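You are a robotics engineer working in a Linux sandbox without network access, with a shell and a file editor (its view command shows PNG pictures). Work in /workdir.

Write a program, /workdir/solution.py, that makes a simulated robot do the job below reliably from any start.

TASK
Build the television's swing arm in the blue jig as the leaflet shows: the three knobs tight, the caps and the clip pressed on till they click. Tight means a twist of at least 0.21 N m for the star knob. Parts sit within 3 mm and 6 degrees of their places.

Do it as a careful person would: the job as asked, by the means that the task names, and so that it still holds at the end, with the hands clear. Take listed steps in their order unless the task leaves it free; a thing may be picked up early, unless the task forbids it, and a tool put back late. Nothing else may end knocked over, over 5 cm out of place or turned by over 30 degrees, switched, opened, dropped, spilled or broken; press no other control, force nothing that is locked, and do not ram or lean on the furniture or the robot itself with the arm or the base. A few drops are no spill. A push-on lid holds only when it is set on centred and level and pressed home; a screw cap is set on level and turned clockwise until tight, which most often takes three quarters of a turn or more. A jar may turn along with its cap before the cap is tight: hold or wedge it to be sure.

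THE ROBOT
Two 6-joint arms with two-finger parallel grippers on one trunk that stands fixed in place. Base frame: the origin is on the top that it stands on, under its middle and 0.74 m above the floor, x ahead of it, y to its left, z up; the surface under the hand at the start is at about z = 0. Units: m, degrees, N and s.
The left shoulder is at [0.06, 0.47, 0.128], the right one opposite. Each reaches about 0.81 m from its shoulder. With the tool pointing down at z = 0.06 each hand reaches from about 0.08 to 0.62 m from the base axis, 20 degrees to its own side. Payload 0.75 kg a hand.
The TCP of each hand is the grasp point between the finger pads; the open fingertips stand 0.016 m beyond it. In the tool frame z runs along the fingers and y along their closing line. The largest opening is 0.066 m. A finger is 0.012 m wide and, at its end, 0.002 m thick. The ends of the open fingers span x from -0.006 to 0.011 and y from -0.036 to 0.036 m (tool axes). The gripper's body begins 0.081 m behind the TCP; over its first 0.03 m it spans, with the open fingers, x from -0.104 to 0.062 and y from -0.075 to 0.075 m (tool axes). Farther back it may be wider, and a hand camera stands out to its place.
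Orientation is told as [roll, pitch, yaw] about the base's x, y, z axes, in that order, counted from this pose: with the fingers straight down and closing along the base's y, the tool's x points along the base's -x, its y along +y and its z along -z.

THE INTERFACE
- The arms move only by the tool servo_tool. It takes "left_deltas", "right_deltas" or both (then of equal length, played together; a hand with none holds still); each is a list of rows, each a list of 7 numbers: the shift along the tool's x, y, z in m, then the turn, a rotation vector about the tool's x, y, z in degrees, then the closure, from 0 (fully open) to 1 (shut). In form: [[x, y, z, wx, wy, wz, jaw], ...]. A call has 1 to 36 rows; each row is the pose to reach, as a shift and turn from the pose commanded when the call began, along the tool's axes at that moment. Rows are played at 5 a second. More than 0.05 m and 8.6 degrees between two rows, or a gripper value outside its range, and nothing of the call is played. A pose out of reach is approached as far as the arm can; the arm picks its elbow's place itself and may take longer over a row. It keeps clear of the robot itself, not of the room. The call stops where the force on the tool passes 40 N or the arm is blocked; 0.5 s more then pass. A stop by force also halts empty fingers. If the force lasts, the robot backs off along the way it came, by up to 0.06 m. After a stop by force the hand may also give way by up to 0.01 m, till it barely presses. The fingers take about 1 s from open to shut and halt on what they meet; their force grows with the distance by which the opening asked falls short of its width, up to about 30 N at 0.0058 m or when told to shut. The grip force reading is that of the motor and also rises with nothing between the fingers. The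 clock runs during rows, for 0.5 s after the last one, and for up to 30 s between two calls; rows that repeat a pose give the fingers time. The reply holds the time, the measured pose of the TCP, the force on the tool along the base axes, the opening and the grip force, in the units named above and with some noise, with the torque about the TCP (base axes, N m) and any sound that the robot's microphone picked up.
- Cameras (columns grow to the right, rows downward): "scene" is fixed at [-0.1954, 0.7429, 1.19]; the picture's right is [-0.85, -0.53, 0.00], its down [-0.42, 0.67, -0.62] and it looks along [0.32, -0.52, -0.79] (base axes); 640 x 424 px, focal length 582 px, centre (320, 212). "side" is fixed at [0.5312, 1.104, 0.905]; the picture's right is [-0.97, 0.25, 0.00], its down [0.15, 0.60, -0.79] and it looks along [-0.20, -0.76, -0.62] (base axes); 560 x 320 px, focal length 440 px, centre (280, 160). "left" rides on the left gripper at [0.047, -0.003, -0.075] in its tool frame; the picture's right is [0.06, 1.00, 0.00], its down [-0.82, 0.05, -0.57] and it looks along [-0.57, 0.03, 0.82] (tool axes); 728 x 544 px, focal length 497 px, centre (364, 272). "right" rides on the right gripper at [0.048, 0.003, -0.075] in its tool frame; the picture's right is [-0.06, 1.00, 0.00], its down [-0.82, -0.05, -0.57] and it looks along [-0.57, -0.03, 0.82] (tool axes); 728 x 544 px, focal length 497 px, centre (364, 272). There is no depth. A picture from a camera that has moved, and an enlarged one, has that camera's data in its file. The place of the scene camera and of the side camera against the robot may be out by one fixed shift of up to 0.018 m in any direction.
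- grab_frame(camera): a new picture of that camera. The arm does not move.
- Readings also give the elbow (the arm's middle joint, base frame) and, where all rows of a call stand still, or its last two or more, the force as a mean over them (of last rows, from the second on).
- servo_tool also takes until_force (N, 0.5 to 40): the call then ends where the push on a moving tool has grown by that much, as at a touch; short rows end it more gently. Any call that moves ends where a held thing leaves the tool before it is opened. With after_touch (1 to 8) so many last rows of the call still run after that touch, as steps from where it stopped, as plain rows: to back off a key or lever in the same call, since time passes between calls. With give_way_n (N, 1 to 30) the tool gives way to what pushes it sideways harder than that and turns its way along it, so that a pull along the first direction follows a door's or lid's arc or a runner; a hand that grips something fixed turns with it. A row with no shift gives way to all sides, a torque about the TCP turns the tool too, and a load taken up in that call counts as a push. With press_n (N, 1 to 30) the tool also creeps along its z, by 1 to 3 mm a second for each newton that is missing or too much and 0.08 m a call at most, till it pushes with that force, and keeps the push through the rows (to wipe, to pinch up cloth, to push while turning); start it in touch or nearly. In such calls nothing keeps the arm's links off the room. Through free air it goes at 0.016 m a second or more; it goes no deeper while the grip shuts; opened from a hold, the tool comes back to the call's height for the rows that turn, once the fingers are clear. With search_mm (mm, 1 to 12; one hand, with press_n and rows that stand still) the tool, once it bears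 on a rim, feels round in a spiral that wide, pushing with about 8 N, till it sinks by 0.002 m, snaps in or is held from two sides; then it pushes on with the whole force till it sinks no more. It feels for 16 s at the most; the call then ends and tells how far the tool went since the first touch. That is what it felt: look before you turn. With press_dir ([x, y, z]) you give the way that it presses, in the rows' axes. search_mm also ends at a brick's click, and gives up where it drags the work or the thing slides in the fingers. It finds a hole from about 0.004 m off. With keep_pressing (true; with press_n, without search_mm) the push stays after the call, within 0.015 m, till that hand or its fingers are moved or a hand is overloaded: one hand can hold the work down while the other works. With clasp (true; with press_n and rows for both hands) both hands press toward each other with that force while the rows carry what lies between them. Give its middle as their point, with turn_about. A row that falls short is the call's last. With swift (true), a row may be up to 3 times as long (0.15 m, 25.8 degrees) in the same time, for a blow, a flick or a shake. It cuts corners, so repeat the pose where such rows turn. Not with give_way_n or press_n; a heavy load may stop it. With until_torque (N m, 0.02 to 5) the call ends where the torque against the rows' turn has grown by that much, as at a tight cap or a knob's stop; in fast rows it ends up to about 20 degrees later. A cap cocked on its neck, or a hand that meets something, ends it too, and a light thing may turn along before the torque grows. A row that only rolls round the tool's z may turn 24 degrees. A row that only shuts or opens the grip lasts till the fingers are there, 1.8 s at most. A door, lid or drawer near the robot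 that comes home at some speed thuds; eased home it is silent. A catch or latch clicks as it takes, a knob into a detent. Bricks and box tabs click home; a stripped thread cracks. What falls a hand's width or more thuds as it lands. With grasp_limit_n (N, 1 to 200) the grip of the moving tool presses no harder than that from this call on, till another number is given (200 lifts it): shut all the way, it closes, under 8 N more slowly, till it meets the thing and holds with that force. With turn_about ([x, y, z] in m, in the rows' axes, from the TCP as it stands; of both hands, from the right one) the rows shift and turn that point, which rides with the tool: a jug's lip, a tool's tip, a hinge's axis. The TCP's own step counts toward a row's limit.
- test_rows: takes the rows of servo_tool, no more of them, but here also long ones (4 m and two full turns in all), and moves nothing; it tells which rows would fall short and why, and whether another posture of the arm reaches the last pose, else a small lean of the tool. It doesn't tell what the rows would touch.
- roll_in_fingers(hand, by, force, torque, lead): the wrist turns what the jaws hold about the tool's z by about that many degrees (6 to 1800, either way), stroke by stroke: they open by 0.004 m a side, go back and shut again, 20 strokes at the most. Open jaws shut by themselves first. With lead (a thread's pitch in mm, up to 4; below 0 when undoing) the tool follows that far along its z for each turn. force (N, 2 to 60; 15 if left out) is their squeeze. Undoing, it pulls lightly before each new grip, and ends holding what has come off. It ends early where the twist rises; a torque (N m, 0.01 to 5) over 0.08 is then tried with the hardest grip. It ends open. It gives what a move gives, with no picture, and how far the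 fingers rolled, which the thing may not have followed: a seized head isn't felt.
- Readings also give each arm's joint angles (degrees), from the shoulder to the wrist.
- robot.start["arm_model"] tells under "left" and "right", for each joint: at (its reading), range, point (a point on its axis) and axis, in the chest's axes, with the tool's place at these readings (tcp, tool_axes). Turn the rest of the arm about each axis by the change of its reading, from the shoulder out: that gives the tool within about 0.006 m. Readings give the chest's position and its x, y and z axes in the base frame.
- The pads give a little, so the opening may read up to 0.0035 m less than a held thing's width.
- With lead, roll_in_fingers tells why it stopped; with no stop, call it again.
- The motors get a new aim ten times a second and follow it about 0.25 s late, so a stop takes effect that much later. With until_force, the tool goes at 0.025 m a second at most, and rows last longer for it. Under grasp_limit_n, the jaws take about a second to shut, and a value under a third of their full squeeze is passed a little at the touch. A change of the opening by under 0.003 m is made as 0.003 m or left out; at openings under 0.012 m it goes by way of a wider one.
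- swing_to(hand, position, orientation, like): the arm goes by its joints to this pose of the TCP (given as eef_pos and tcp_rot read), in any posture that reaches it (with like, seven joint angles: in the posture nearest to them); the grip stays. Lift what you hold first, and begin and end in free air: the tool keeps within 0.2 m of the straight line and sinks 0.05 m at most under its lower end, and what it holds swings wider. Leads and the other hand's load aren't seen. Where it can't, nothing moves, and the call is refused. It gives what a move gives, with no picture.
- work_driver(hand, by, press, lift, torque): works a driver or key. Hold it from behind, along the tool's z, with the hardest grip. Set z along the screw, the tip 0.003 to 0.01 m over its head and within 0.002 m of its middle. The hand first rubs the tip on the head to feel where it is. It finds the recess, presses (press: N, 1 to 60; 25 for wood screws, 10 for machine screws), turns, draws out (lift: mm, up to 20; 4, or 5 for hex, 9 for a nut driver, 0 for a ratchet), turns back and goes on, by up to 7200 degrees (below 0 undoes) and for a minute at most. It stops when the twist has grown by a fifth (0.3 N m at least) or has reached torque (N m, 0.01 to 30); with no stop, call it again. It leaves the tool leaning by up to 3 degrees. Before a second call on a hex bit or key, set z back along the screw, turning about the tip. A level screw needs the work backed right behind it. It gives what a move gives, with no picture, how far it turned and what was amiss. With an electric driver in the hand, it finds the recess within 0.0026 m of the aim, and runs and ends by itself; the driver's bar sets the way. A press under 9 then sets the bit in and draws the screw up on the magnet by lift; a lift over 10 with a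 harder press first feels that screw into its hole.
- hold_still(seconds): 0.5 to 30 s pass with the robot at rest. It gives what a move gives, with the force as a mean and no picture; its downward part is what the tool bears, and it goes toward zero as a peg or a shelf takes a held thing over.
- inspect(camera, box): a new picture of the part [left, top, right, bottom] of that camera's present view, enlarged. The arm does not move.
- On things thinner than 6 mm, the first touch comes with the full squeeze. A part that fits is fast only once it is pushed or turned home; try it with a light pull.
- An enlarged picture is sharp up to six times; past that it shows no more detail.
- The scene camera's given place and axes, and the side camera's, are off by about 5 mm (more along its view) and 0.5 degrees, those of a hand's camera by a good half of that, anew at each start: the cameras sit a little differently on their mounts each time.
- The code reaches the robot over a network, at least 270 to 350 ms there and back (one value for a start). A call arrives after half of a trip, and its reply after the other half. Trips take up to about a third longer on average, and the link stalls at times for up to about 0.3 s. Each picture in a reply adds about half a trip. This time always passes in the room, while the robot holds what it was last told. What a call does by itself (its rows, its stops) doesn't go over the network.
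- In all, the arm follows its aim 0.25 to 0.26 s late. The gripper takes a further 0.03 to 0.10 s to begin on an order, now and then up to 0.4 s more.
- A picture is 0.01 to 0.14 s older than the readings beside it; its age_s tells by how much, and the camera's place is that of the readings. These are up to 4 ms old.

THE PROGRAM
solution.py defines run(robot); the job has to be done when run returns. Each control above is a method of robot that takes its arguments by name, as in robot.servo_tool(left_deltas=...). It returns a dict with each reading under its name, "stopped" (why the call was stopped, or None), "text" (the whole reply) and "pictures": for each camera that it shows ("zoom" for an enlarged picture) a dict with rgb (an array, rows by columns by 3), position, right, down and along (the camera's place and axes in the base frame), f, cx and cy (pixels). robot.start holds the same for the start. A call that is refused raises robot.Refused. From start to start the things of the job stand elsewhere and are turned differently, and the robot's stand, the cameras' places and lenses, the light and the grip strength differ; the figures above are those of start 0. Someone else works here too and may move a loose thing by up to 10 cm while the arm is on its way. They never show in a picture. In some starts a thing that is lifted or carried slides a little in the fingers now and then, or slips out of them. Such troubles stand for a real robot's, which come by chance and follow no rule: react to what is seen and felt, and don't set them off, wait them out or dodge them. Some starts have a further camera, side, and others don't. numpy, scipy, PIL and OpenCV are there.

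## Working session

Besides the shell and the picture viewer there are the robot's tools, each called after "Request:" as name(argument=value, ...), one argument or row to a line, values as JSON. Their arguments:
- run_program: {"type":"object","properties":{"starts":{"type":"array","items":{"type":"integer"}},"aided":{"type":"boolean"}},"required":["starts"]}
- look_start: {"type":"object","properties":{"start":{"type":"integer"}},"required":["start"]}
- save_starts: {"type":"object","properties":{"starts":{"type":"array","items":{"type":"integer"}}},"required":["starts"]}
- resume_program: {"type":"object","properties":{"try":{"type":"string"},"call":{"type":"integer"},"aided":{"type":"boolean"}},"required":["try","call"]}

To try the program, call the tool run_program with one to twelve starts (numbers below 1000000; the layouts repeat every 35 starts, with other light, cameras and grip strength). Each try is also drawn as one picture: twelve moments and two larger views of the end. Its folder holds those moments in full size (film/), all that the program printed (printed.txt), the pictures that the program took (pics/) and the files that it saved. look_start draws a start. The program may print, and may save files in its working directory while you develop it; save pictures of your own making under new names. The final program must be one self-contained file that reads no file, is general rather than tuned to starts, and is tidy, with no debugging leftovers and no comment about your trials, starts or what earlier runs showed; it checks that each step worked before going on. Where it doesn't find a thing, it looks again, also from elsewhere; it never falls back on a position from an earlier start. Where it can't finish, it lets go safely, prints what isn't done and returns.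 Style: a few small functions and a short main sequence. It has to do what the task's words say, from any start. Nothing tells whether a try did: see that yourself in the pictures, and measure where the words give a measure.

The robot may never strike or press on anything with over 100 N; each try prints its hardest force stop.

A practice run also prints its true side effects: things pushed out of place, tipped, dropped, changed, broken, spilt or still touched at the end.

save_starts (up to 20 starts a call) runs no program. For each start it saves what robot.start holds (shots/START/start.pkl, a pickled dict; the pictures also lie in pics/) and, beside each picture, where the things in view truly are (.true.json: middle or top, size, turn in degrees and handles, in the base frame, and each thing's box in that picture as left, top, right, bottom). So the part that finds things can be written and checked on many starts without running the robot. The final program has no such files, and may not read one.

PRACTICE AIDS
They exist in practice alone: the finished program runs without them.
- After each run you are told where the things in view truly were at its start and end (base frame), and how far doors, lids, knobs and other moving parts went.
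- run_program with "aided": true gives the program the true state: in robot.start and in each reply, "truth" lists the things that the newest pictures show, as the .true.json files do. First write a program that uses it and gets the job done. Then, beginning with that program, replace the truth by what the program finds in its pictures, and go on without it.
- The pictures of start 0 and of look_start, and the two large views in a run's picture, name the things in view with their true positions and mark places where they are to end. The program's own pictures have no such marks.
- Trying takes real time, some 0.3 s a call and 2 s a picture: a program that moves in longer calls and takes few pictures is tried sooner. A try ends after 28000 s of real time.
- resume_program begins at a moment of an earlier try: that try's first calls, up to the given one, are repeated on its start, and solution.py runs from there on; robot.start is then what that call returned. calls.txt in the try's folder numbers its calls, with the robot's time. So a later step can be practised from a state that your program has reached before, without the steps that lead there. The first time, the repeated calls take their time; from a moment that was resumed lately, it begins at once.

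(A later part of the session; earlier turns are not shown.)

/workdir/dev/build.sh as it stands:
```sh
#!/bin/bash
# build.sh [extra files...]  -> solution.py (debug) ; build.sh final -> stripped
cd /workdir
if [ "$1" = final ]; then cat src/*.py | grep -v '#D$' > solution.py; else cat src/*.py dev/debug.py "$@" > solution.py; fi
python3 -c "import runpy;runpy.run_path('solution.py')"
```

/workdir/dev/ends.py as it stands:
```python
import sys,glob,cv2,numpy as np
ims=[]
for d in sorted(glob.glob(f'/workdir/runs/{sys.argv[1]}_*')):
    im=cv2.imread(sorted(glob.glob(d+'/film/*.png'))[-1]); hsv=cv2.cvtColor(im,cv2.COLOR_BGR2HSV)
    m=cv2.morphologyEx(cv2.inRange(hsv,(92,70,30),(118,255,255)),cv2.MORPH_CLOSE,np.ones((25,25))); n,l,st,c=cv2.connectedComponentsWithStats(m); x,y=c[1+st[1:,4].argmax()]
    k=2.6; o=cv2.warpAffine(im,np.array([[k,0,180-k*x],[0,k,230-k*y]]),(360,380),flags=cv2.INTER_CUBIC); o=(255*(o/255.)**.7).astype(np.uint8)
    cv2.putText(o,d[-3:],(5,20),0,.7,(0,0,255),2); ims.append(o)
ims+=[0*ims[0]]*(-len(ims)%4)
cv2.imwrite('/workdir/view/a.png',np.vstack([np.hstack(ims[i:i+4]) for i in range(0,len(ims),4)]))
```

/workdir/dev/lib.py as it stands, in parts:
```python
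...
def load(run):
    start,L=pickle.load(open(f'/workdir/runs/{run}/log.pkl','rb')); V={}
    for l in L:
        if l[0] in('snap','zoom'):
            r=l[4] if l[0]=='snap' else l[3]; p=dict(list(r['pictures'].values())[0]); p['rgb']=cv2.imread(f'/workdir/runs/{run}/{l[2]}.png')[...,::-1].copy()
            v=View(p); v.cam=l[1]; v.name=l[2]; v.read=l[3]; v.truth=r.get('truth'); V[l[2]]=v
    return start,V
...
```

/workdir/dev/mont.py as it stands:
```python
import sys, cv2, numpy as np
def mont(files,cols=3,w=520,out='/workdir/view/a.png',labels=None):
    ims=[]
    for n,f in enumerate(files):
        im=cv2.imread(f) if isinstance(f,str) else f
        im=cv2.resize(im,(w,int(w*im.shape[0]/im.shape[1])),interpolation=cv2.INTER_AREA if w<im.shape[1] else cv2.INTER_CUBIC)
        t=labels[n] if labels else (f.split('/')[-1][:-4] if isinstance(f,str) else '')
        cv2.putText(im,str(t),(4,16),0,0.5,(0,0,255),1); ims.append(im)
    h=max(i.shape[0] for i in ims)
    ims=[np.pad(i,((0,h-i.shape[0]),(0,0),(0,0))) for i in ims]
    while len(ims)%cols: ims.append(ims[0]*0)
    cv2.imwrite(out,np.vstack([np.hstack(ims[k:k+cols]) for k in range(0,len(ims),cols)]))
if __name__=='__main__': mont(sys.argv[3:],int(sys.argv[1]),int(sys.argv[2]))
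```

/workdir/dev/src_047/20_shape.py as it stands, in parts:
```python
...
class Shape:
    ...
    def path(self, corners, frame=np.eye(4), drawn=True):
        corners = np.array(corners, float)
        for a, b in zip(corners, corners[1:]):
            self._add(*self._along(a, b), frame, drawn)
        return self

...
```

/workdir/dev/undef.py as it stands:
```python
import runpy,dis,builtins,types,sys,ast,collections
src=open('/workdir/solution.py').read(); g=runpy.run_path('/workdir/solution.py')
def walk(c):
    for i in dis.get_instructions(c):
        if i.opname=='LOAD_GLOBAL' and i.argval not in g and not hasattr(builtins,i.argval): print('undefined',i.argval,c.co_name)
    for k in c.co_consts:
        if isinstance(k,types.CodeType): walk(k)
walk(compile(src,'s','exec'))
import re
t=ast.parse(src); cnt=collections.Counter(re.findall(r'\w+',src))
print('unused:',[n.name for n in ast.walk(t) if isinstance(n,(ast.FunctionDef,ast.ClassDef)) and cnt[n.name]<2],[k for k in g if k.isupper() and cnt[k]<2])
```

```bash
cd /workdir && dev/build.sh final && dev/py dev/undef.py; wc -l solution.py; grep -cE "#D|LOG|SHOW|TRUE\(|SAVE|open\(|truth" solution.py; rm -rf dev/src_050; cp -r src dev/src_050; cp solution.py dev/final_050.py; md5sum solution.py
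```

```text
unused: [] []
1846 solution.py
0
283e72a4f01f7958d45d18abbafb5540  solution.py
```

Request:
run_program(
  starts=[211,212,213,214,215,216,217,218,219,220,221,222],
)

```text
start 211: the program ran to its end; ended at 2174 s after 895 calls; force stops 3, the hardest at 40 N; side effects: none; picture: runs/050_start211/film.png
truly, at the start (base frame, m): nylon washer middle [0.18, -0.244, 0.02], turned 115.0 degrees; flanged bush middle [0.499, -0.111, 0.012], turned 97.0 degrees; long arm middle [0.37, 0.351, 0.035], turned -116.0 degrees; steel washer middle [0.238, -0.217, 0.02], turned 115.0 degrees; nylon washer middle [0.207, -0.302, 0.02], turned 115.0 degrees; flanged bush middle [0.592, -0.275, 0.012], turned -159.0 degrees; short arm middle [0.341, 0.544, 0.035], turned 0.0 degrees; steel washer middle [0.265, -0.275, 0.02], turned 115.0 degrees; nylon washer middle [0.234, -0.36, 0.02], turned 115.0 degrees; flanged bush middle [0.413, -0.254, 0.012], turned 30.0 degrees; swivel head middle [0.061, 0.32, 0.02], turned -83.0 degrees; steel washer middle [0.292, -0.334, 0.02], turned 115.0 degrees; television plate middle [0.599, 0.355, 0.013], turned -103.0 degrees; star knob middle [0.441, 0.013, 0.009], turned 144.0 degrees; star knob middle [0.411, -0.158, 0.009], turned -22.0 degrees; star knob middle [0.455, -0.417, 0.009], turned 84.0 degrees
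truly, at the end (base frame, m): nylon washer middle [0.304, 0.019, 0.065], turned 53.0 degrees; flanged bush middle [0.352, -0.081, 0.108], turned 111.0 degrees; long arm middle [0.322, 0.087, 0.076], turned -104.0 degrees; steel washer middle [0.353, -0.08, 0.124], turned 61.0 degrees; short arm middle [0.329, -0.031, 0.106], turned -64.0 degrees; steel washer middle [0.304, 0.02, 0.094], turned 163.0 degrees; nylon washer middle [0.338, 0.155, 0.036], turned -174.0 degrees; swivel head middle [0.336, -0.093, 0.119], turned -141.0 degrees; steel washer middle [0.338, 0.155, 0.065], turned 141.0 degrees; television plate middle [0.315, -0.111, 0.13], turned -141.0 degrees; star knob middle [0.353, -0.08, 0.134], turned -3.0 degrees; star knob middle [0.304, 0.019, 0.105], turned -8.0 degrees; star knob middle [0.338, 0.155, 0.075], turned 165.0 degrees; lock cap middle [0.305, -0.095, 0.136], turned -130.0 degrees; lock cap middle [0.328, -0.124, 0.136], turned -106.0 degrees; cable clip middle [0.322, 0.087, 0.063], turned -104.0 degrees

start 212: the program ran to its end; ended at 2018 s after 872 calls; force stops 0; side effects: none; picture: runs/050_start212/film.png
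truly, at the start (base frame, m): nylon washer middle [0.275, -0.194, 0.02], turned 92.0 degrees; flanged bush middle [0.422, -0.327, 0.012], turned -75.0 degrees; long arm middle [0.447, 0.352, 0.035], turned 1.0 degrees; steel washer middle [0.339, -0.191, 0.02], turned 92.0 degrees; nylon washer middle [0.277, -0.258, 0.02], turned 92.0 degrees; flanged bush middle [0.489, -0.125, 0.012], turned -5.0 degrees; short arm middle [0.136, 0.136, 0.035], turned -114.0 degrees; steel washer middle [0.341, -0.255, 0.02], turned 92.0 degrees; nylon washer middle [0.28, -0.321, 0.02], turned 92.0 degrees; flanged bush middle [0.6, -0.259, 0.012], turned 118.0 degrees; swivel head middle [0.349, 0.426, 0.02], turned 5.0 degrees; steel washer middle [0.344, -0.319, 0.02], turned 92.0 degrees; television plate middle [0.239, 0.391, 0.013], turned -6.0 degrees; star knob middle [0.435, 0.191, 0.009], turned -111.0 degrees; star knob middle [0.125, -0.308, 0.009], turned -164.0 degrees; star knob middle [0.51, -0.381, 0.009], turned -161.0 degrees
truly, at the end (base frame, m): nylon washer middle [0.304, 0.071, 0.065], turned 128.0 degrees; flanged bush middle [0.353, -0.029, 0.108], turned -62.0 degrees; long arm middle [0.321, 0.138, 0.076], turned -105.0 degrees; steel washer middle [0.304, 0.07, 0.094], turned -16.0 degrees; nylon washer middle [0.353, -0.029, 0.095], turned 89.0 degrees; short arm middle [0.328, 0.02, 0.106], turned -63.0 degrees; steel washer middle [0.353, -0.028, 0.124], turned 62.0 degrees; nylon washer middle [0.338, 0.205, 0.036], turned 166.0 degrees; flanged bush middle [0.304, 0.069, 0.079], turned 159.0 degrees; swivel head middle [0.337, -0.043, 0.119], turned -138.0 degrees; steel washer middle [0.338, 0.206, 0.065], turned 146.0 degrees; television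 plate middle [0.316, -0.062, 0.13], turned -138.0 degrees; star knob middle [0.338, 0.205, 0.075], turned -40.0 degrees; star knob middle [0.353, -0.029, 0.134], turned 131.0 degrees; star knob middle [0.304, 0.07, 0.105], turned -119.0 degrees; lock cap middle [0.306, -0.045, 0.136], turned -41.0 degrees

start 213: the program ran to its end; ended at 1916 s after 806 calls; force stops 0; side effects: none; picture: runs/050_start213/film.png
truly, at the start (base frame, m): nylon washer middle [0.255, -0.441, 0.02], turned 74.0 degrees; flanged bush middle [0.427, -0.522, 0.012], turned 40.0 degrees; long arm middle [0.144, 0.049, 0.035], turned -144.0 degrees; steel washer middle [0.317, -0.458, 0.02], turned 74.0 degrees; nylon washer middle [0.237, -0.502, 0.02], turned 74.0 degrees; flanged bush middle [0.465, -0.45, 0.012], turned 78.0 degrees; short arm middle [0.106, 0.242, 0.035], turned 77.0 degrees; steel washer middle [0.299, -0.52, 0.02], turned 74.0 degrees; nylon washer middle [0.22, -0.564, 0.02], turned 74.0 degrees; flanged bush middle [0.535, -0.541, 0.012], turned -115.0 degrees; swivel head middle [0.255, 0.27, 0.02], turned 75.0 degrees; steel washer middle [0.282, -0.581, 0.02], turned 74.0 degrees; television plate middle [0.553, 0.167, 0.017], turned 105.0 degrees; star knob middle [0.214, -0.243, 0.009], turned 88.0 degrees; star knob middle [0.436, -0.207, 0.009], turned 148.0 degrees; star knob middle [0.478, -0.374, 0.009], turned 167.0 degrees
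truly, at the end (base frame, m): nylon washer middle [0.338, 0.005, 0.036], turned 134.0 degrees; flanged bush middle [0.354, -0.229, 0.108], turned 101.0 degrees; long arm middle [0.32, -0.064, 0.076], turned -104.0 degrees; steel washer middle [0.338, 0.005, 0.065], turned 145.0 degrees; nylon washer middle [0.304, -0.131, 0.065], turned 139.0 degrees; flanged bush middle [0.338, 0.005, 0.049], turned 157.0 degrees; short arm middle [0.329, -0.18, 0.106], turned -64.0 degrees; steel washer middle [0.303, -0.132, 0.094], turned -177.0 degrees; nylon washer middle [0.353, -0.229, 0.095], turned 151.0 degrees; flanged bush middle [0.304, -0.131, 0.079], turned -41.0 degrees; swivel head middle [0.338, -0.242, 0.119], turned -139.0 degrees; television plate middle [0.317, -0.261, 0.13], turned -139.0 degrees; star knob middle [0.338, 0.005, 0.075], turned -5.0 degrees; star knob middle [0.353, -0.229, 0.134], turned 162.0 degrees; star knob middle [0.303, -0.131, 0.105], turned 124.0 degrees; cable clip middle [0.32, -0.064, 0.063], turned -104.0 degrees

start 214: the program ran to its end; ended at 2257 s after 931 calls; force stops 1, the hardest at 40 N; side effects: none; picture: runs/050_start214/film.png
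truly, at the start (base frame, m): nylon washer middle [0.133, -0.214, 0.02], turned 98.0 degrees; flanged bush middle [0.513, 0.084, 0.012], turned -22.0 degrees; long arm middle [0.265, 0.513, 0.035], turned 125.0 degrees; steel washer middle [0.196, -0.205, 0.02], turned 98.0 degrees; nylon washer middle [0.141, -0.277, 0.02], turned 98.0 degrees; flanged bush middle [0.346, -0.318, 0.012], turned -39.0 degrees; short arm middle [0.184, 0.27, 0.035], turned -75.0 degrees; steel washer middle [0.205, -0.269, 0.02], turned 98.0 degrees; nylon washer middle [0.15, -0.34, 0.02], turned 98.0 degrees; flanged bush middle [0.494, -0.183, 0.012], turned -109.0 degrees; swivel head middle [0.403, 0.331, 0.02], turned -67.0 degrees; steel washer middle [0.213, -0.332, 0.02], turned 98.0 degrees; television plate middle [0.586, 0.341, 0.013], turned -95.0 degrees; star knob middle [0.227, 0.088, 0.009], turned 13.0 degrees; star knob middle [0.346, -0.464, 0.009], turned 157.0 degrees; star knob middle [0.465, -0.263, 0.009], turned -120.0 degrees
truly, at the end (base frame, m): nylon washer middle [0.338, 0.205, 0.036], turned 74.0 degrees; flanged bush middle [0.338, 0.205, 0.05], turned -6.0 degrees; long arm middle [0.322, 0.138, 0.076], turned -103.0 degrees; steel washer middle [0.337, 0.205, 0.065], turned 95.0 degrees; nylon washer middle [0.306, 0.071, 0.065], turned 96.0 degrees; flanged bush middle [0.351, -0.029, 0.108], turned -4.0 degrees; short arm middle [0.328, 0.021, 0.106], turned -66.0 degrees; steel washer middle [0.306, 0.07, 0.094], turned 89.0 degrees; nylon washer middle [0.35, -0.029, 0.095], turned 148.0 degrees; flanged bush middle [0.306, 0.071, 0.079], turned -72.0 degrees; swivel head middle [0.336, -0.042, 0.119], turned -136.0 degrees; steel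 washer middle [0.351, -0.029, 0.124], turned 19.0 degrees; television plate middle [0.315, -0.062, 0.13], turned -138.0 degrees; star knob middle [0.338, 0.205, 0.075], turned 101.0 degrees; star knob middle [0.305, 0.07, 0.105], turned -168.0 degrees; star knob middle [0.351, -0.029, 0.134], turned -178.0 degrees

start 215: the program ran to its end; ended at 2026 s after 821 calls; force stops 0; side effects: none; picture: runs/050_start215/film.png
truly, at the start (base frame, m): nylon washer middle [0.26, -0.385, 0.02], turned 83.0 degrees; flanged bush middle [0.075, -0.333, 0.012], turned 27.0 degrees; long arm middle [0.365, 0.189, 0.035], turned -2.0 degrees; steel washer middle [0.324, -0.394, 0.02], turned 83.0 degrees; nylon washer middle [0.252, -0.449, 0.02], turned 83.0 degrees; flanged bush middle [0.178, -0.299, 0.012], turned 164.0 degrees; short arm middle [0.057, 0.26, 0.035], turned 70.0 degrees; steel washer middle [0.316, -0.457, 0.02], turned 83.0 degrees; nylon washer middle [0.244, -0.512, 0.02], turned 83.0 degrees; flanged bush middle [0.154, -0.111, 0.012], turned 174.0 degrees; swivel head middle [0.267, 0.294, 0.02], turned 140.0 degrees; steel washer middle [0.307, -0.521, 0.02], turned 83.0 degrees; television plate middle [0.25, 0.394, 0.011], turned -77.0 degrees; star knob middle [0.414, -0.205, 0.009], turned -149.0 degrees; star knob middle [0.406, -0.052, 0.009], turned 80.0 degrees; star knob middle [0.414, -0.412, 0.009], turned 165.0 degrees
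truly, at the end (base frame, m): nylon washer middle [0.288, 0.056, 0.036], turned 164.0 degrees; flanged bush middle [0.302, -0.18, 0.108], turned 27.0 degrees; long arm middle [0.272, -0.012, 0.076], turned -104.0 degrees; steel washer middle [0.288, 0.055, 0.065], turned 28.0 degrees; nylon washer middle [0.255, -0.08, 0.065], turned 146.0 degrees; flanged bush middle [0.254, -0.081, 0.079], turned -160.0 degrees; short arm middle [0.279, -0.131, 0.106], turned -64.0 degrees; steel washer middle [0.254, -0.08, 0.094], turned 159.0 degrees; nylon washer middle [0.303, -0.18, 0.095], turned 111.0 degrees; flanged bush middle [0.288, 0.056, 0.049], turned -151.0 degrees; swivel head middle [0.287, -0.193, 0.119], turned -140.0 degrees; steel washer middle [0.303, -0.18, 0.124], turned 154.0 degrees; television plate middle [0.265, -0.211, 0.13], turned -140.0 degrees; star knob middle [0.303, -0.18, 0.134], turned -173.0 degrees; star knob middle [0.254, -0.08, 0.105], turned -5.0 degrees; star knob middle [0.288, 0.055, 0.075], turned -156.0 degrees

start 216: the program ran to its end; ended at 2267 s after 929 calls; force stops 2, the hardest at 42 N; side effects: none; picture: runs/050_start216/film.png
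truly, at the start (base frame, m): nylon washer middle [0.275, -0.282, 0.02], turned 93.0 degrees; flanged bush middle [0.468, -0.304, 0.012], turned -90.0 degrees; long arm middle [0.111, 0.102, 0.035], turned -78.0 degrees; steel washer middle [0.339, -0.278, 0.02], turned 93.0 degrees; nylon washer middle [0.279, -0.346, 0.02], turned 93.0 degrees; flanged bush middle [0.482, 0.033, 0.012], turned -142.0 degrees; short arm middle [0.464, 0.237, 0.035], turned -38.0 degrees; steel washer middle [0.343, -0.342, 0.02], turned 93.0 degrees; nylon washer middle [0.282, -0.41, 0.02], turned 93.0 degrees; flanged bush middle [0.164, -0.217, 0.012], turned -125.0 degrees; swivel head middle [0.144, 0.335, 0.02], turned -38.0 degrees; steel washer middle [0.346, -0.406, 0.02], turned 93.0 degrees; television plate middle [0.302, 0.496, 0.013], turned 151.0 degrees; star knob middle [0.216, -0.062, 0.009], turned 60.0 degrees; star knob middle [0.172, -0.139, 0.009], turned -14.0 degrees; star knob middle [0.49, -0.13, 0.009], turned 74.0 degrees
truly, at the end (base frame, m): nylon washer middle [0.338, 0.156, 0.036], turned 144.0 degrees; flanged bush middle [0.304, 0.02, 0.079], turned -45.0 degrees; long arm middle [0.321, 0.087, 0.076], turned -105.0 degrees; steel washer middle [0.338, 0.155, 0.065], turned 118.0 degrees; nylon washer middle [0.353, -0.079, 0.095], turned 128.0 degrees; flanged bush middle [0.338, 0.155, 0.049], turned -157.0 degrees; short arm middle [0.328, -0.029, 0.106], turned -64.0 degrees; nylon washer middle [0.303, 0.019, 0.065], turned 142.0 degrees; flanged bush middle [0.353, -0.078, 0.108], turned -159.0 degrees; swivel head middle [0.338, -0.092, 0.119], turned -138.0 degrees; steel washer middle [0.303, 0.02, 0.094], turned 126.0 degrees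; television plate middle [0.317, -0.111, 0.13], turned -138.0 degrees; star knob middle [0.338, 0.155, 0.075], turned 33.0 degrees; star knob middle [0.353, -0.079, 0.134], turned -129.0 degrees; star knob middle [0.303, 0.019, 0.105], turned 9.0 degrees; cable clip middle [0.321, 0.087, 0.063], turned 76.0 degrees

start 217: the program ran to its end; ended at 2193 s after 883 calls; force stops 0; side effects: none; picture: runs/050_start217/film.png
truly, at the start (base frame, m): nylon washer middle [0.213, -0.214, 0.02], turned 97.0 degrees; flanged bush middle [0.483, -0.358, 0.012], turned -113.0 degrees; long arm middle [0.339, 0.34, 0.035], turned 6.0 degrees; steel washer middle [0.277, -0.207, 0.02], turned 97.0 degrees; nylon washer middle [0.221, -0.278, 0.02], turned 97.0 degrees; flanged bush middle [0.463, -0.04, 0.012], turned 67.0 degrees; short arm middle [0.109, 0.26, 0.035], turned -85.0 degrees; steel washer middle [0.285, -0.27, 0.02], turned 97.0 degrees; nylon washer middle [0.229, -0.341, 0.02], turned 97.0 degrees; flanged bush middle [0.425, -0.131, 0.012], turned -23.0 degrees; swivel head middle [0.535, 0.4, 0.02], turned -56.0 degrees; steel washer middle [0.292, -0.334, 0.02], turned 97.0 degrees; television plate middle [0.425, 0.207, 0.013], turned -94.0 degrees; star knob middle [0.39, -0.07, 0.009], turned 95.0 degrees; star knob middle [0.43, -0.201, 0.009], turned 65.0 degrees; star knob middle [0.096, -0.207, 0.009], turned 138.0 degrees
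truly, at the end (base frame, m): nylon washer middle [0.288, 0.205, 0.036], turned 72.0 degrees; flanged bush middle [0.255, 0.069, 0.079], turned -59.0 degrees; long arm middle [0.272, 0.137, 0.076], turned -104.0 degrees; steel washer middle [0.302, -0.03, 0.124], turned 64.0 degrees; nylon washer middle [0.254, 0.07, 0.065], turned 54.0 degrees; flanged bush middle [0.288, 0.205, 0.05], turned 44.0 degrees; short arm middle [0.278, 0.019, 0.106], turned -64.0 degrees; steel washer middle [0.255, 0.069, 0.094], turned 163.0 degrees; nylon washer middle [0.302, -0.031, 0.095], turned 79.0 degrees; flanged bush middle [0.302, -0.031, 0.108], turned -41.0 degrees; swivel head middle [0.286, -0.044, 0.119], turned -140.0 degrees; steel washer middle [0.288, 0.206, 0.065], turned 118.0 degrees; television plate middle [0.264, -0.062, 0.13], turned -140.0 degrees; star knob middle [0.255, 0.07, 0.105], turned 117.0 degrees; star knob middle [0.288, 0.205, 0.075], turned 44.0 degrees; star knob middle [0.302, -0.031, 0.134], turned 2.0 degrees

start 218: the program ran to its end; ended at 2436 s after 1016 calls; force stops 0; side effects: none; picture: runs/050_start218/film.png
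truly, at the start (base frame, m): nylon washer middle [0.268, -0.211, 0.02], turned 95.0 degrees; flanged bush middle [0.092, -0.349, 0.012], turned -174.0 degrees; long arm middle [0.31, 0.459, 0.035], turned -178.0 degrees; steel washer middle [0.332, -0.205, 0.02], turned 95.0 degrees; nylon washer middle [0.274, -0.275, 0.02], turned 95.0 degrees; flanged bush middle [0.372, -0.429, 0.012], turned -110.0 degrees; short arm middle [0.199, 0.343, 0.035], turned -4.0 degrees; steel washer middle [0.338, -0.269, 0.02], turned 95.0 degrees; nylon washer middle [0.28, -0.338, 0.02], turned 95.0 degrees; flanged bush middle [0.442, -0.136, 0.012], turned 96.0 degrees; swivel head middle [0.334, 0.556, 0.02], turned 85.0 degrees; steel washer middle [0.344, -0.332, 0.02], turned 95.0 degrees; television plate middle [0.586, 0.481, 0.015], turned -178.0 degrees; star knob middle [0.642, -0.297, 0.009], turned 23.0 degrees; star knob middle [0.468, -0.224, 0.009], turned -116.0 degrees; star knob middle [0.514, -0.111, 0.009], turned 147.0 degrees
truly, at the end (base frame, m): nylon washer middle [0.339, 0.205, 0.036], turned 109.0 degrees; flanged bush middle [0.353, -0.029, 0.108], turned -94.0 degrees; long arm middle [0.321, 0.137, 0.076], turned -105.0 degrees; steel washer middle [0.337, 0.205, 0.065], turned 139.0 degrees; nylon washer middle [0.304, 0.069, 0.065], turned 122.0 degrees; flanged bush middle [0.338, 0.205, 0.05], turned -6.0 degrees; short arm middle [0.328, 0.02, 0.106], turned -63.0 degrees; steel washer middle [0.303, 0.07, 0.094], turned 151.0 degrees; nylon washer middle [0.353, -0.029, 0.095], turned 127.0 degrees; swivel head middle [0.338, -0.042, 0.119], turned -139.0 degrees; steel washer middle [0.354, -0.028, 0.124], turned 105.0 degrees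; television plate middle [0.316, -0.06, 0.13], turned -139.0 degrees; star knob middle [0.353, -0.029, 0.134], turned 17.0 degrees; star knob middle [0.338, 0.205, 0.075], turned -123.0 degrees; star knob middle [0.304, 0.069, 0.105], turned 67.0 degrees; lock cap middle [0.331, -0.073, 0.136], turned -130.0 degrees

start 219: the program ran to its end; ended at 2358 s after 959 calls; force stops 0; side effects: none; picture: runs/050_start219/film.png
truly, at the start (base frame, m): nylon washer middle [0.317, -0.244, 0.02], turned 87.0 degrees; flanged bush middle [0.487, 0.082, 0.012], turned 158.0 degrees; long arm middle [0.128, 0.06, 0.035], turned 85.0 degrees; steel washer middle [0.381, -0.248, 0.02], turned 87.0 degrees; nylon washer middle [0.314, -0.308, 0.02], turned 87.0 degrees; flanged bush middle [0.157, -0.093, 0.012], turned -55.0 degrees; short arm middle [0.294, 0.434, 0.035], turned -1.0 degrees; steel washer middle [0.378, -0.312, 0.02], turned 87.0 degrees; nylon washer middle [0.31, -0.372, 0.02], turned 87.0 degrees; flanged bush middle [0.248, -0.393, 0.012], turned 32.0 degrees; swivel head middle [0.139, 0.29, 0.02], turned -87.0 degrees; steel washer middle [0.374, -0.376, 0.02], turned 87.0 degrees; television plate middle [0.524, 0.542, 0.011], turned 74.0 degrees; star knob middle [0.437, -0.006, 0.009], turned -104.0 degrees; star knob middle [0.623, -0.261, 0.009], turned -109.0 degrees; star knob middle [0.495, -0.138, 0.009], turned -59.0 degrees
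truly, at the end (base frame, m): nylon washer middle [0.352, -0.029, 0.095], turned 96.0 degrees; flanged bush middle [0.304, 0.07, 0.079], turned 168.0 degrees; long arm middle [0.321, 0.138, 0.076], turned -104.0 degrees; nylon washer middle [0.304, 0.07, 0.065], turned 105.0 degrees; flanged bush middle [0.338, 0.205, 0.05], turned -3.0 degrees; short arm middle [0.329, 0.02, 0.106], turned -64.0 degrees; swivel head middle [0.336, -0.043, 0.119], turned -141.0 degrees; steel washer middle [0.304, 0.07, 0.094], turned -32.0 degrees; television plate middle [0.313, -0.061, 0.13], turned -141.0 degrees; star knob middle [0.352, -0.029, 0.134], turned 175.0 degrees; star knob middle [0.304, 0.071, 0.105], turned -60.0 degrees; star knob middle [0.338, 0.205, 0.075], turned -16.0 degrees; lock cap middle [0.304, -0.044, 0.136], turned 100.0 degrees; lock cap middle [0.328, -0.074, 0.136], turned -8.0 degrees; cable clip middle [0.321, 0.138, 0.063], turned 76.0 degrees; peg board middle [0.343, -0.311, 0.012], turned -93.0 degrees

start 220: the program ran to its end; ended at 2164 s after 899 calls; force stops 1, the hardest at 40 N; side effects: none; picture: runs/050_start220/film.png
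truly, at the start (base frame, m): nylon washer middle [0.168, -0.218, 0.02], turned 104.0 degrees; flanged bush middle [0.48, -0.06, 0.012], turned 145.0 degrees; long arm middle [0.256, 0.345, 0.035], turned 163.0 degrees; steel washer middle [0.23, -0.202, 0.02], turned 104.0 degrees; nylon washer middle [0.184, -0.28, 0.02], turned 104.0 degrees; flanged bush middle [0.437, 0.103, 0.012], turned -153.0 degrees; short arm middle [0.208, 0.495, 0.035], turned 70.0 degrees; steel washer middle [0.246, -0.264, 0.02], turned 104.0 degrees; nylon washer middle [0.2, -0.342, 0.02], turned 104.0 degrees; flanged bush middle [0.333, -0.273, 0.012], turned 118.0 degrees; swivel head middle [0.378, 0.472, 0.02], turned -56.0 degrees; steel washer middle [0.262, -0.326, 0.02], turned 104.0 degrees; television plate middle [0.585, 0.365, 0.013], turned 139.0 degrees; star knob middle [0.334, -0.361, 0.009], turned -47.0 degrees; star knob middle [0.506, 0.063, 0.009], turned 124.0 degrees; star knob middle [0.503, -0.226, 0.009], turned 103.0 degrees
truly, at the end (base frame, m): flanged bush middle [0.305, 0.069, 0.079], turned 167.0 degrees; long arm middle [0.321, 0.136, 0.076], turned -103.0 degrees; steel washer middle [0.305, 0.068, 0.094], turned -62.0 degrees; flanged bush middle [0.337, 0.205, 0.049], turned -150.0 degrees; short arm middle [0.329, 0.019, 0.106], turned -65.0 degrees; nylon washer middle [0.305, 0.068, 0.065], turned 8.0 degrees; swivel head middle [0.337, -0.043, 0.119], turned -139.0 degrees; television plate middle [0.315, -0.062, 0.13], turned -139.0 degrees; star knob middle [0.338, 0.205, 0.075], turned 18.0 degrees; star knob middle [0.353, -0.031, 0.134], turned 4.0 degrees; star knob middle [0.305, 0.068, 0.105], turned 64.0 degrees; lock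 cap middle [0.305, -0.045, 0.136], turned 4.0 degrees; lock cap middle [0.33, -0.074, 0.136], turned 157.0 degrees; cable clip middle [0.321, 0.136, 0.063], turned 77.0 degrees; plate stand middle [0.467, 0.455, 0.012], turned -90.0 degrees; peg board middle [0.205, -0.284, 0.012], turned -76.0 degrees

start 221: the program ran to its end; ended at 2567 s after 1075 calls; force stops 1, the hardest at 40 N; side effects: none; picture: runs/050_start221/film.png
truly, at the start (base frame, m): nylon washer middle [0.306, -0.252, 0.02], turned 105.0 degrees; flanged bush middle [0.439, -0.083, 0.012], turned 126.0 degrees; long arm middle [0.445, 0.289, 0.035], turned 94.0 degrees; steel washer middle [0.368, -0.236, 0.02], turned 105.0 degrees; nylon washer middle [0.322, -0.314, 0.02], turned 105.0 degrees; flanged bush middle [0.509, -0.292, 0.012], turned -121.0 degrees; short arm middle [0.132, 0.21, 0.035], turned -88.0 degrees; steel washer middle [0.384, -0.298, 0.02], turned 105.0 degrees; nylon washer middle [0.339, -0.376, 0.02], turned 105.0 degrees; flanged bush middle [0.587, -0.361, 0.012], turned 139.0 degrees; swivel head middle [0.258, 0.401, 0.02], turned -178.0 degrees; steel washer middle [0.401, -0.359, 0.02], turned 105.0 degrees; television plate middle [0.284, 0.468, 0.013], turned 164.0 degrees; star knob middle [0.591, -0.137, 0.009], turned -173.0 degrees; star knob middle [0.517, -0.073, 0.009], turned 171.0 degrees; star knob middle [0.18, -0.307, 0.009], turned 107.0 degrees
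truly, at the end (base frame, m): nylon washer middle [0.304, 0.069, 0.065], turned -31.0 degrees; flanged bush middle [0.353, -0.03, 0.108], turned 133.0 degrees; long arm middle [0.321, 0.138, 0.076], turned -104.0 degrees; steel washer middle [0.337, 0.206, 0.065], turned 165.0 degrees; nylon washer middle [0.352, -0.03, 0.095], turned 126.0 degrees; flanged bush middle [0.338, 0.206, 0.05], turned -4.0 degrees; short arm middle [0.329, 0.02, 0.106], turned -64.0 degrees; steel washer middle [0.304, 0.069, 0.094], turned 166.0 degrees; nylon washer middle [0.338, 0.205, 0.036], turned 164.0 degrees; flanged bush middle [0.305, 0.069, 0.079], turned -163.0 degrees; swivel head middle [0.338, -0.042, 0.119], turned -139.0 degrees; steel washer middle [0.353, -0.029, 0.124], turned 128.0 degrees; television plate middle [0.316, -0.061, 0.13], turned -139.0 degrees; star knob middle [0.353, -0.03, 0.134], turned -175.0 degrees; star knob middle [0.304, 0.07, 0.105], turned 120.0 degrees; star knob middle [0.338, 0.205, 0.075], turned -111.0 degrees

start 222: the program ran to its end; ended at 1953 s after 836 calls; force stops 0; side effects: none; picture: runs/050_start222/film.png
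truly, at the start (base frame, m): nylon washer middle [0.251, -0.441, 0.02], turned 86.0 degrees; flanged bush middle [0.448, -0.335, 0.012], turned -34.0 degrees; long arm middle [0.109, -0.217, 0.035], turned -93.0 degrees; steel washer middle [0.315, -0.446, 0.02], turned 86.0 degrees; nylon washer middle [0.246, -0.505, 0.02], turned 86.0 degrees; flanged bush middle [0.479, -0.441, 0.012], turned 45.0 degrees; short arm middle [0.429, 0.073, 0.035], turned -2.0 degrees; steel washer middle [0.31, -0.509, 0.02], turned 86.0 degrees; nylon washer middle [0.241, -0.568, 0.02], turned 86.0 degrees; flanged bush middle [0.426, -0.503, 0.012], turned 10.0 degrees; swivel head middle [0.103, 0.29, 0.02], turned 4.0 degrees; steel washer middle [0.305, -0.573, 0.02], turned 86.0 degrees; television plate middle [0.157, 0.147, 0.013], turned 4.0 degrees; star knob middle [0.402, -0.235, 0.009], turned 12.0 degrees; star knob middle [0.439, -0.578, 0.009], turned 22.0 degrees; star knob middle [0.405, -0.708, 0.009], turned -12.0 degrees
truly, at the end (base frame, m): nylon washer middle [0.287, -0.045, 0.036], turned -165.0 degrees; flanged bush middle [0.255, -0.18, 0.079], turned -4.0 degrees; long arm middle [0.271, -0.113, 0.076], turned -103.0 degrees; steel washer middle [0.287, -0.045, 0.065], turned 145.0 degrees; nylon washer middle [0.302, -0.28, 0.095], turned 139.0 degrees; flanged bush middle [0.288, -0.045, 0.05], turned 121.0 degrees; short arm middle [0.278, -0.229, 0.106], turned -65.0 degrees; steel washer middle [0.255, -0.181, 0.094], turned -152.0 degrees; flanged bush middle [0.301, -0.279, 0.108], turned -108.0 degrees; swivel head middle [0.286, -0.292, 0.119], turned -137.0 degrees; steel washer middle [0.301, -0.278, 0.124], turned 151.0 degrees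; television plate middle [0.266, -0.311, 0.13], turned -137.0 degrees; star knob middle [0.301, -0.279, 0.134], turned -6.0 degrees; star knob middle [0.288, -0.045, 0.075], turned 73.0 degrees; star knob middle [0.255, -0.181, 0.105], turned 64.0 degrees; lock cap middle [0.281, -0.323, 0.136], turned -130.0 degrees
```

```bash
cd /workdir; cat runs/050_*/printed.txt | wc -c; dev/py dev/ends.py 050
```

```text
0
```

View /workdir/view/a.png

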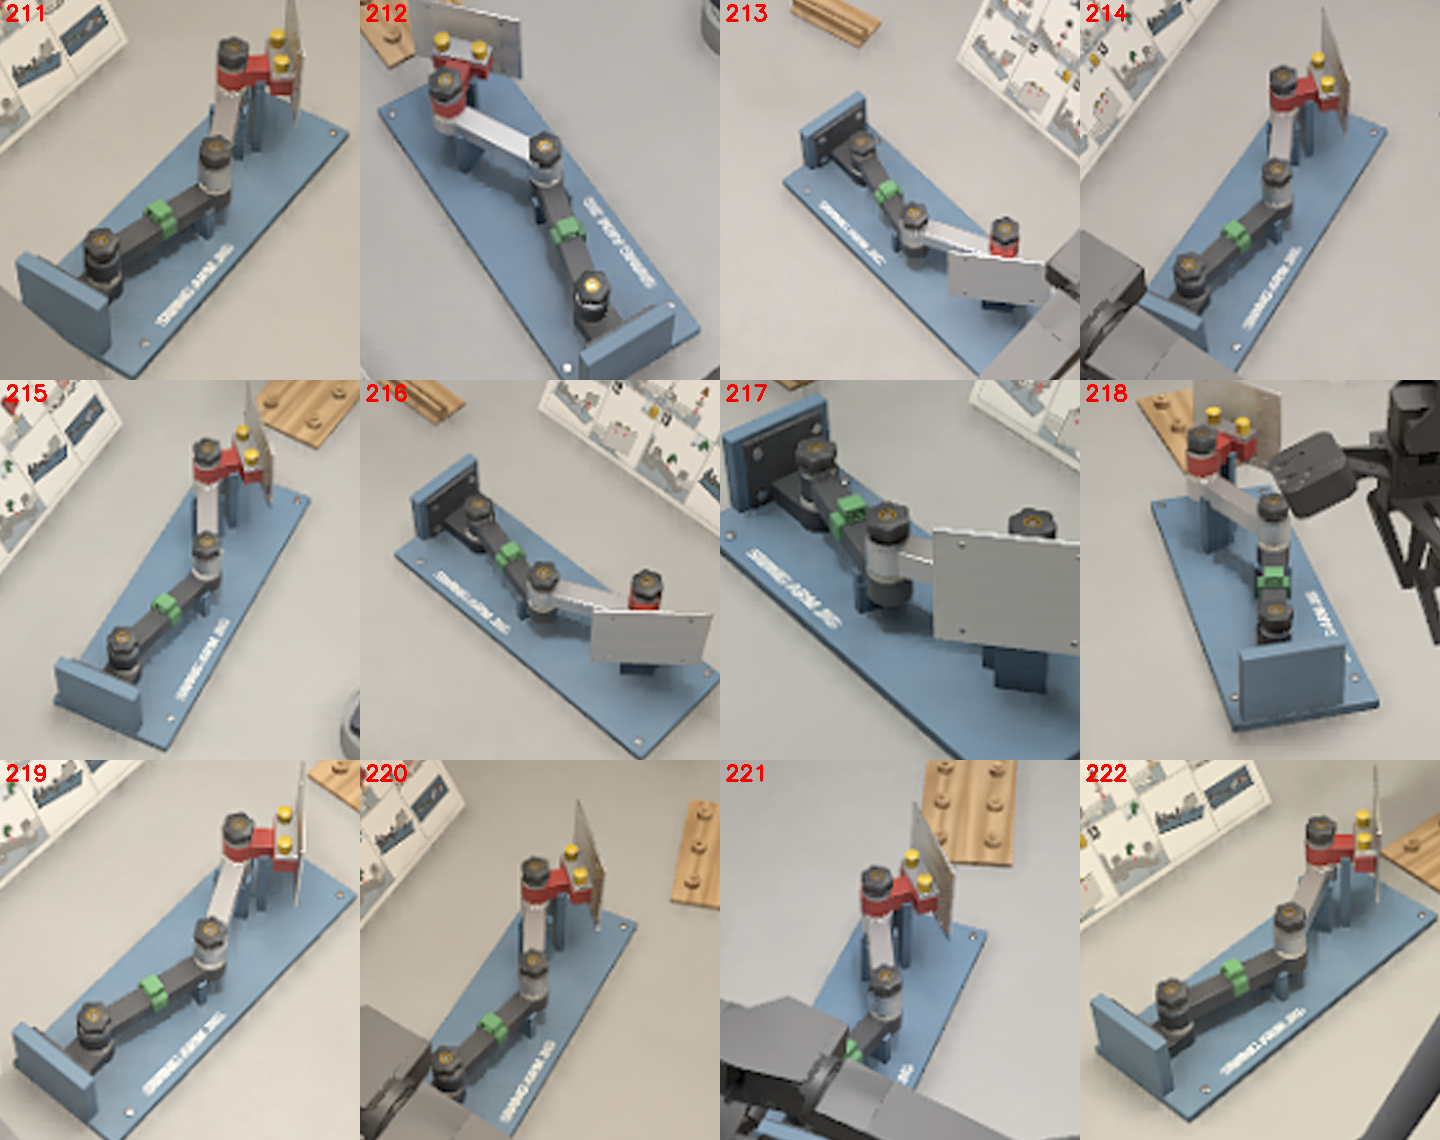

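```bash
cd /workdir && cat > dev/ev.py <<'E'
import sys,glob,json,os,numpy as np
for d in sorted(glob.glob(f'/workdir/runs/{sys.argv[1]}_*')):
    P=sorted((int(os.path.basename(f).split('_')[0]),os.path.basename(f)[:-5],json.load(open(f))) for f in glob.glob(d+'/pics/*.json')); P=[p for p in P if p[0]>2][24:]
    hi=[p[2]['position'][2]>.262 and abs(p[2]['along'][2]+.82)<.06 for p in P]; out=[];k=0
    while k<len(P):
        j=k
        while j<len(P) and hi[j]: j+=1
        if j-k>=1: out.append(f"{P[k-1][1]}>{P[k][1]}x{j-k}")
        k=j+1
    print(d[-3:],'last',P[-1][1],'|',*out)
E
dev/py dev/ev.py 050 | tee /tmp/ev; dev/py dev/mont.py 4 360 $(awk '{print "runs/050_start"$1"/pics/"$3".png"}' /tmp/ev)
```

```text
211 last 958_right | 141_left>151_leftx3 158_left>166_leftx3 286_right>288_rightx3
212 last 934_right | 552_right>559_rightx1 598_right>605_rightx1
213 last 867_right | 476_right>483_rightx1 500_left>509_leftx3 518_left>521_leftx3 548_right>557_rightx3
214 last 995_right |
215 last 885_right | 500_right>504_rightx1 531_right>550_rightx3
216 last 992_right | 774_right>777_rightx3
217 last 947_right | 251_left>254_leftx3 590_right>597_rightx1
218 last 1080_left | 792_right>811_leftx3
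219 last 1024_right | 616_right>618_rightx3 773_right>790_leftx3 808_left>814_rightx6
220 last 961_right | 597_right>601_rightx1
221 last 1142_left | 640_right>647_rightx1 657_right>661_rightx4 712_right>719_rightx1 756_right>760_rightx1 780_right>788_rightx1
222 last 898_right | 128_right>137_rightx3 202_right>206_rightx3 522_right>532_rightx3 559_right>567_rightx1 577_right>582_rightx1
```

View /workdir/view/a.png

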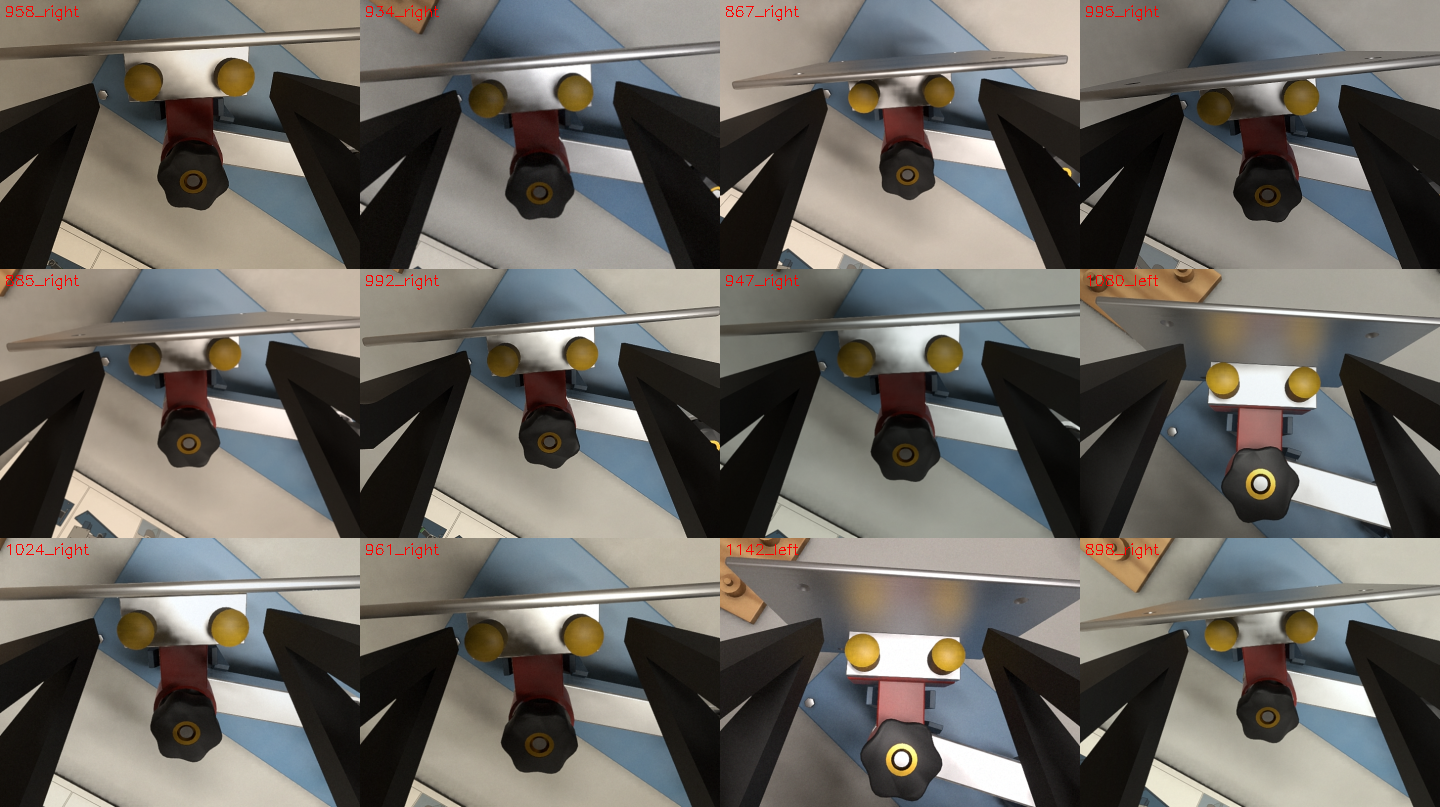

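```bash
cd /workdir && python3 - <<'E' > /tmp/l
import re
for l in open('/tmp/ev'):
    for a,b,n in re.findall(r'(\w+)>(\d+_[a-z]+?)x(\d+)',l):
        if int(n)>=3: print(*(f'runs/050_start{l[:3]}/pics/{x}.png' for x in (a,b)))
E
dev/py dev/mont.py 6 280 $(cat /tmp/l)
```

```text
(no output)
```

View /workdir/view/a.png

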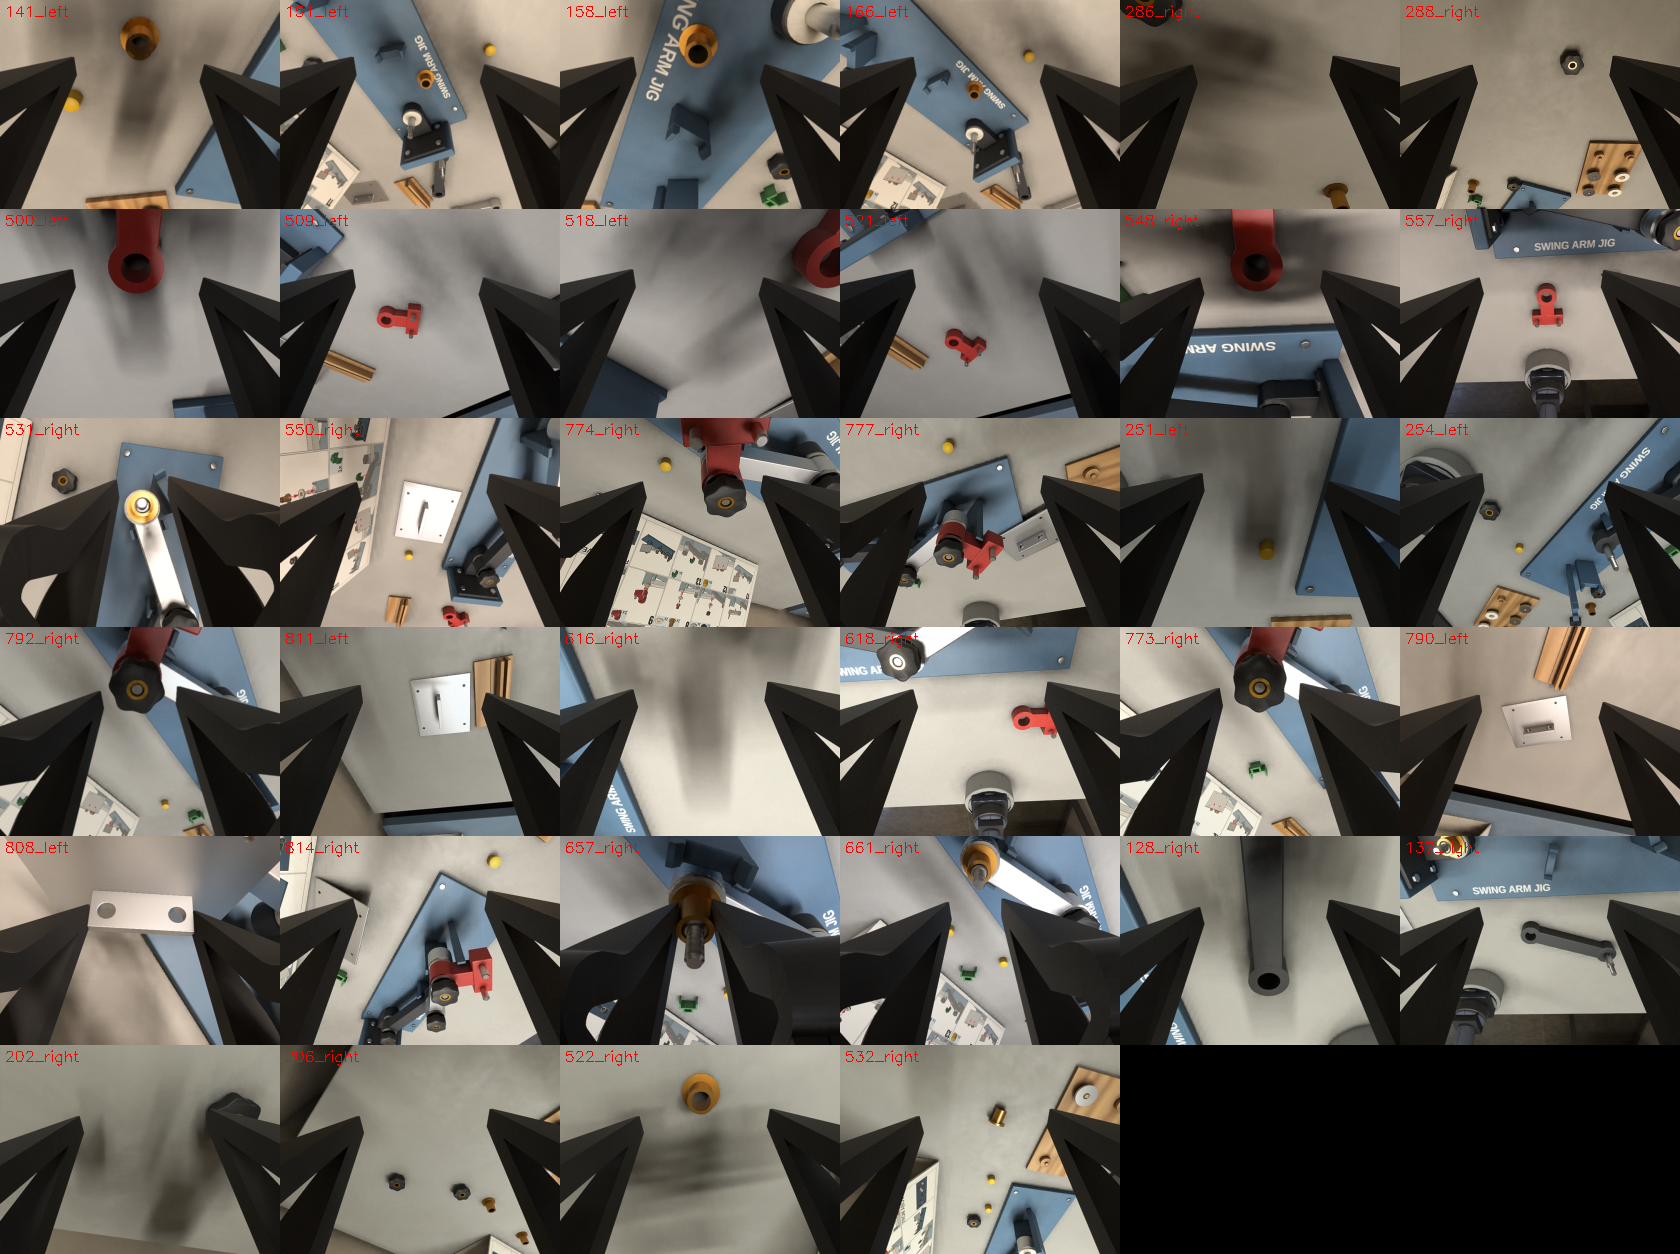

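```bash
cd /workdir && cat > dev/ws.py <<'E'
import glob,json,os,cv2,numpy as np
W=[(219,'steel1',(.338,.205,.065)),(219,'steel3',(.352,-.029,.124)),(220,'steel1',(.338,.205,.065)),(220,'steel3',(.353,-.031,.124)),(213,'steel3',(.353,-.229,.124)),(216,'steel3',(.353,-.079,.124))]
ims=[]
for s,n,p in W:
    d=f'/workdir/runs/050_start{s}/pics/'; P=sorted((int(os.path.basename(f).split('_')[0]),f[:-5]) for f in glob.glob(d+'*.json')); P=[q for q in P if q[0]>2]
    ks=[k for k in range(len(P)-1) if P[k+1][0]-P[k][0]>=30]; k=ks[0 if n[-1]=='1' else -1]
    for j in (k-2,k-1):
        im=cv2.resize(cv2.imread(P[j][1]+'.png')[:400],(400,220)); im=(255*(im/255.)**.65).astype(np.uint8); cv2.putText(im,f'{s} {n} {P[j][0]}',(5,210),0,.55,(0,255,255),2); ims.append(im)
cv2.imwrite('/workdir/view/a.png',np.vstack([np.hstack(ims[i:i+4]) for i in range(0,len(ims),4)]))
E
dev/py dev/ws.py; cmp solution.py runs/050_start211/solution.py && echo same-as-tried; tail -28 solution.py
```

```text
same-as-tried
            hand.wiggle(0)
            hand.set_jaws(OPEN)
        hand.rise(HOVER)
    raise Trouble("the swivel head stays askew")


def clear_away(cell):
    """Lays down whatever is still held and takes both hands away from the work."""
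    for hand in cell.hands * 3:
        with contextlib.suppress(Trouble):
            if hand.part:
                let_go(cell, hand)
            cell.park(hand)


def run(robot):
    cell, todo = Cell(robot), list(jobs())
    try:
        cell.get_bearings()
        for clip in cell.loose("clip"):
            fetch_out(cell, clip)
        while todo:
            install(cell, todo[0])
            todo.pop(0)
        square_up(cell)
    except Exception as trouble:  # Whatever the reason, the hands must still let go and leave.
        print(f"Stopped because {trouble}. Not done:", *(job.name + "," for job in todo), "squaring the head.")
    clear_away(cell)
```

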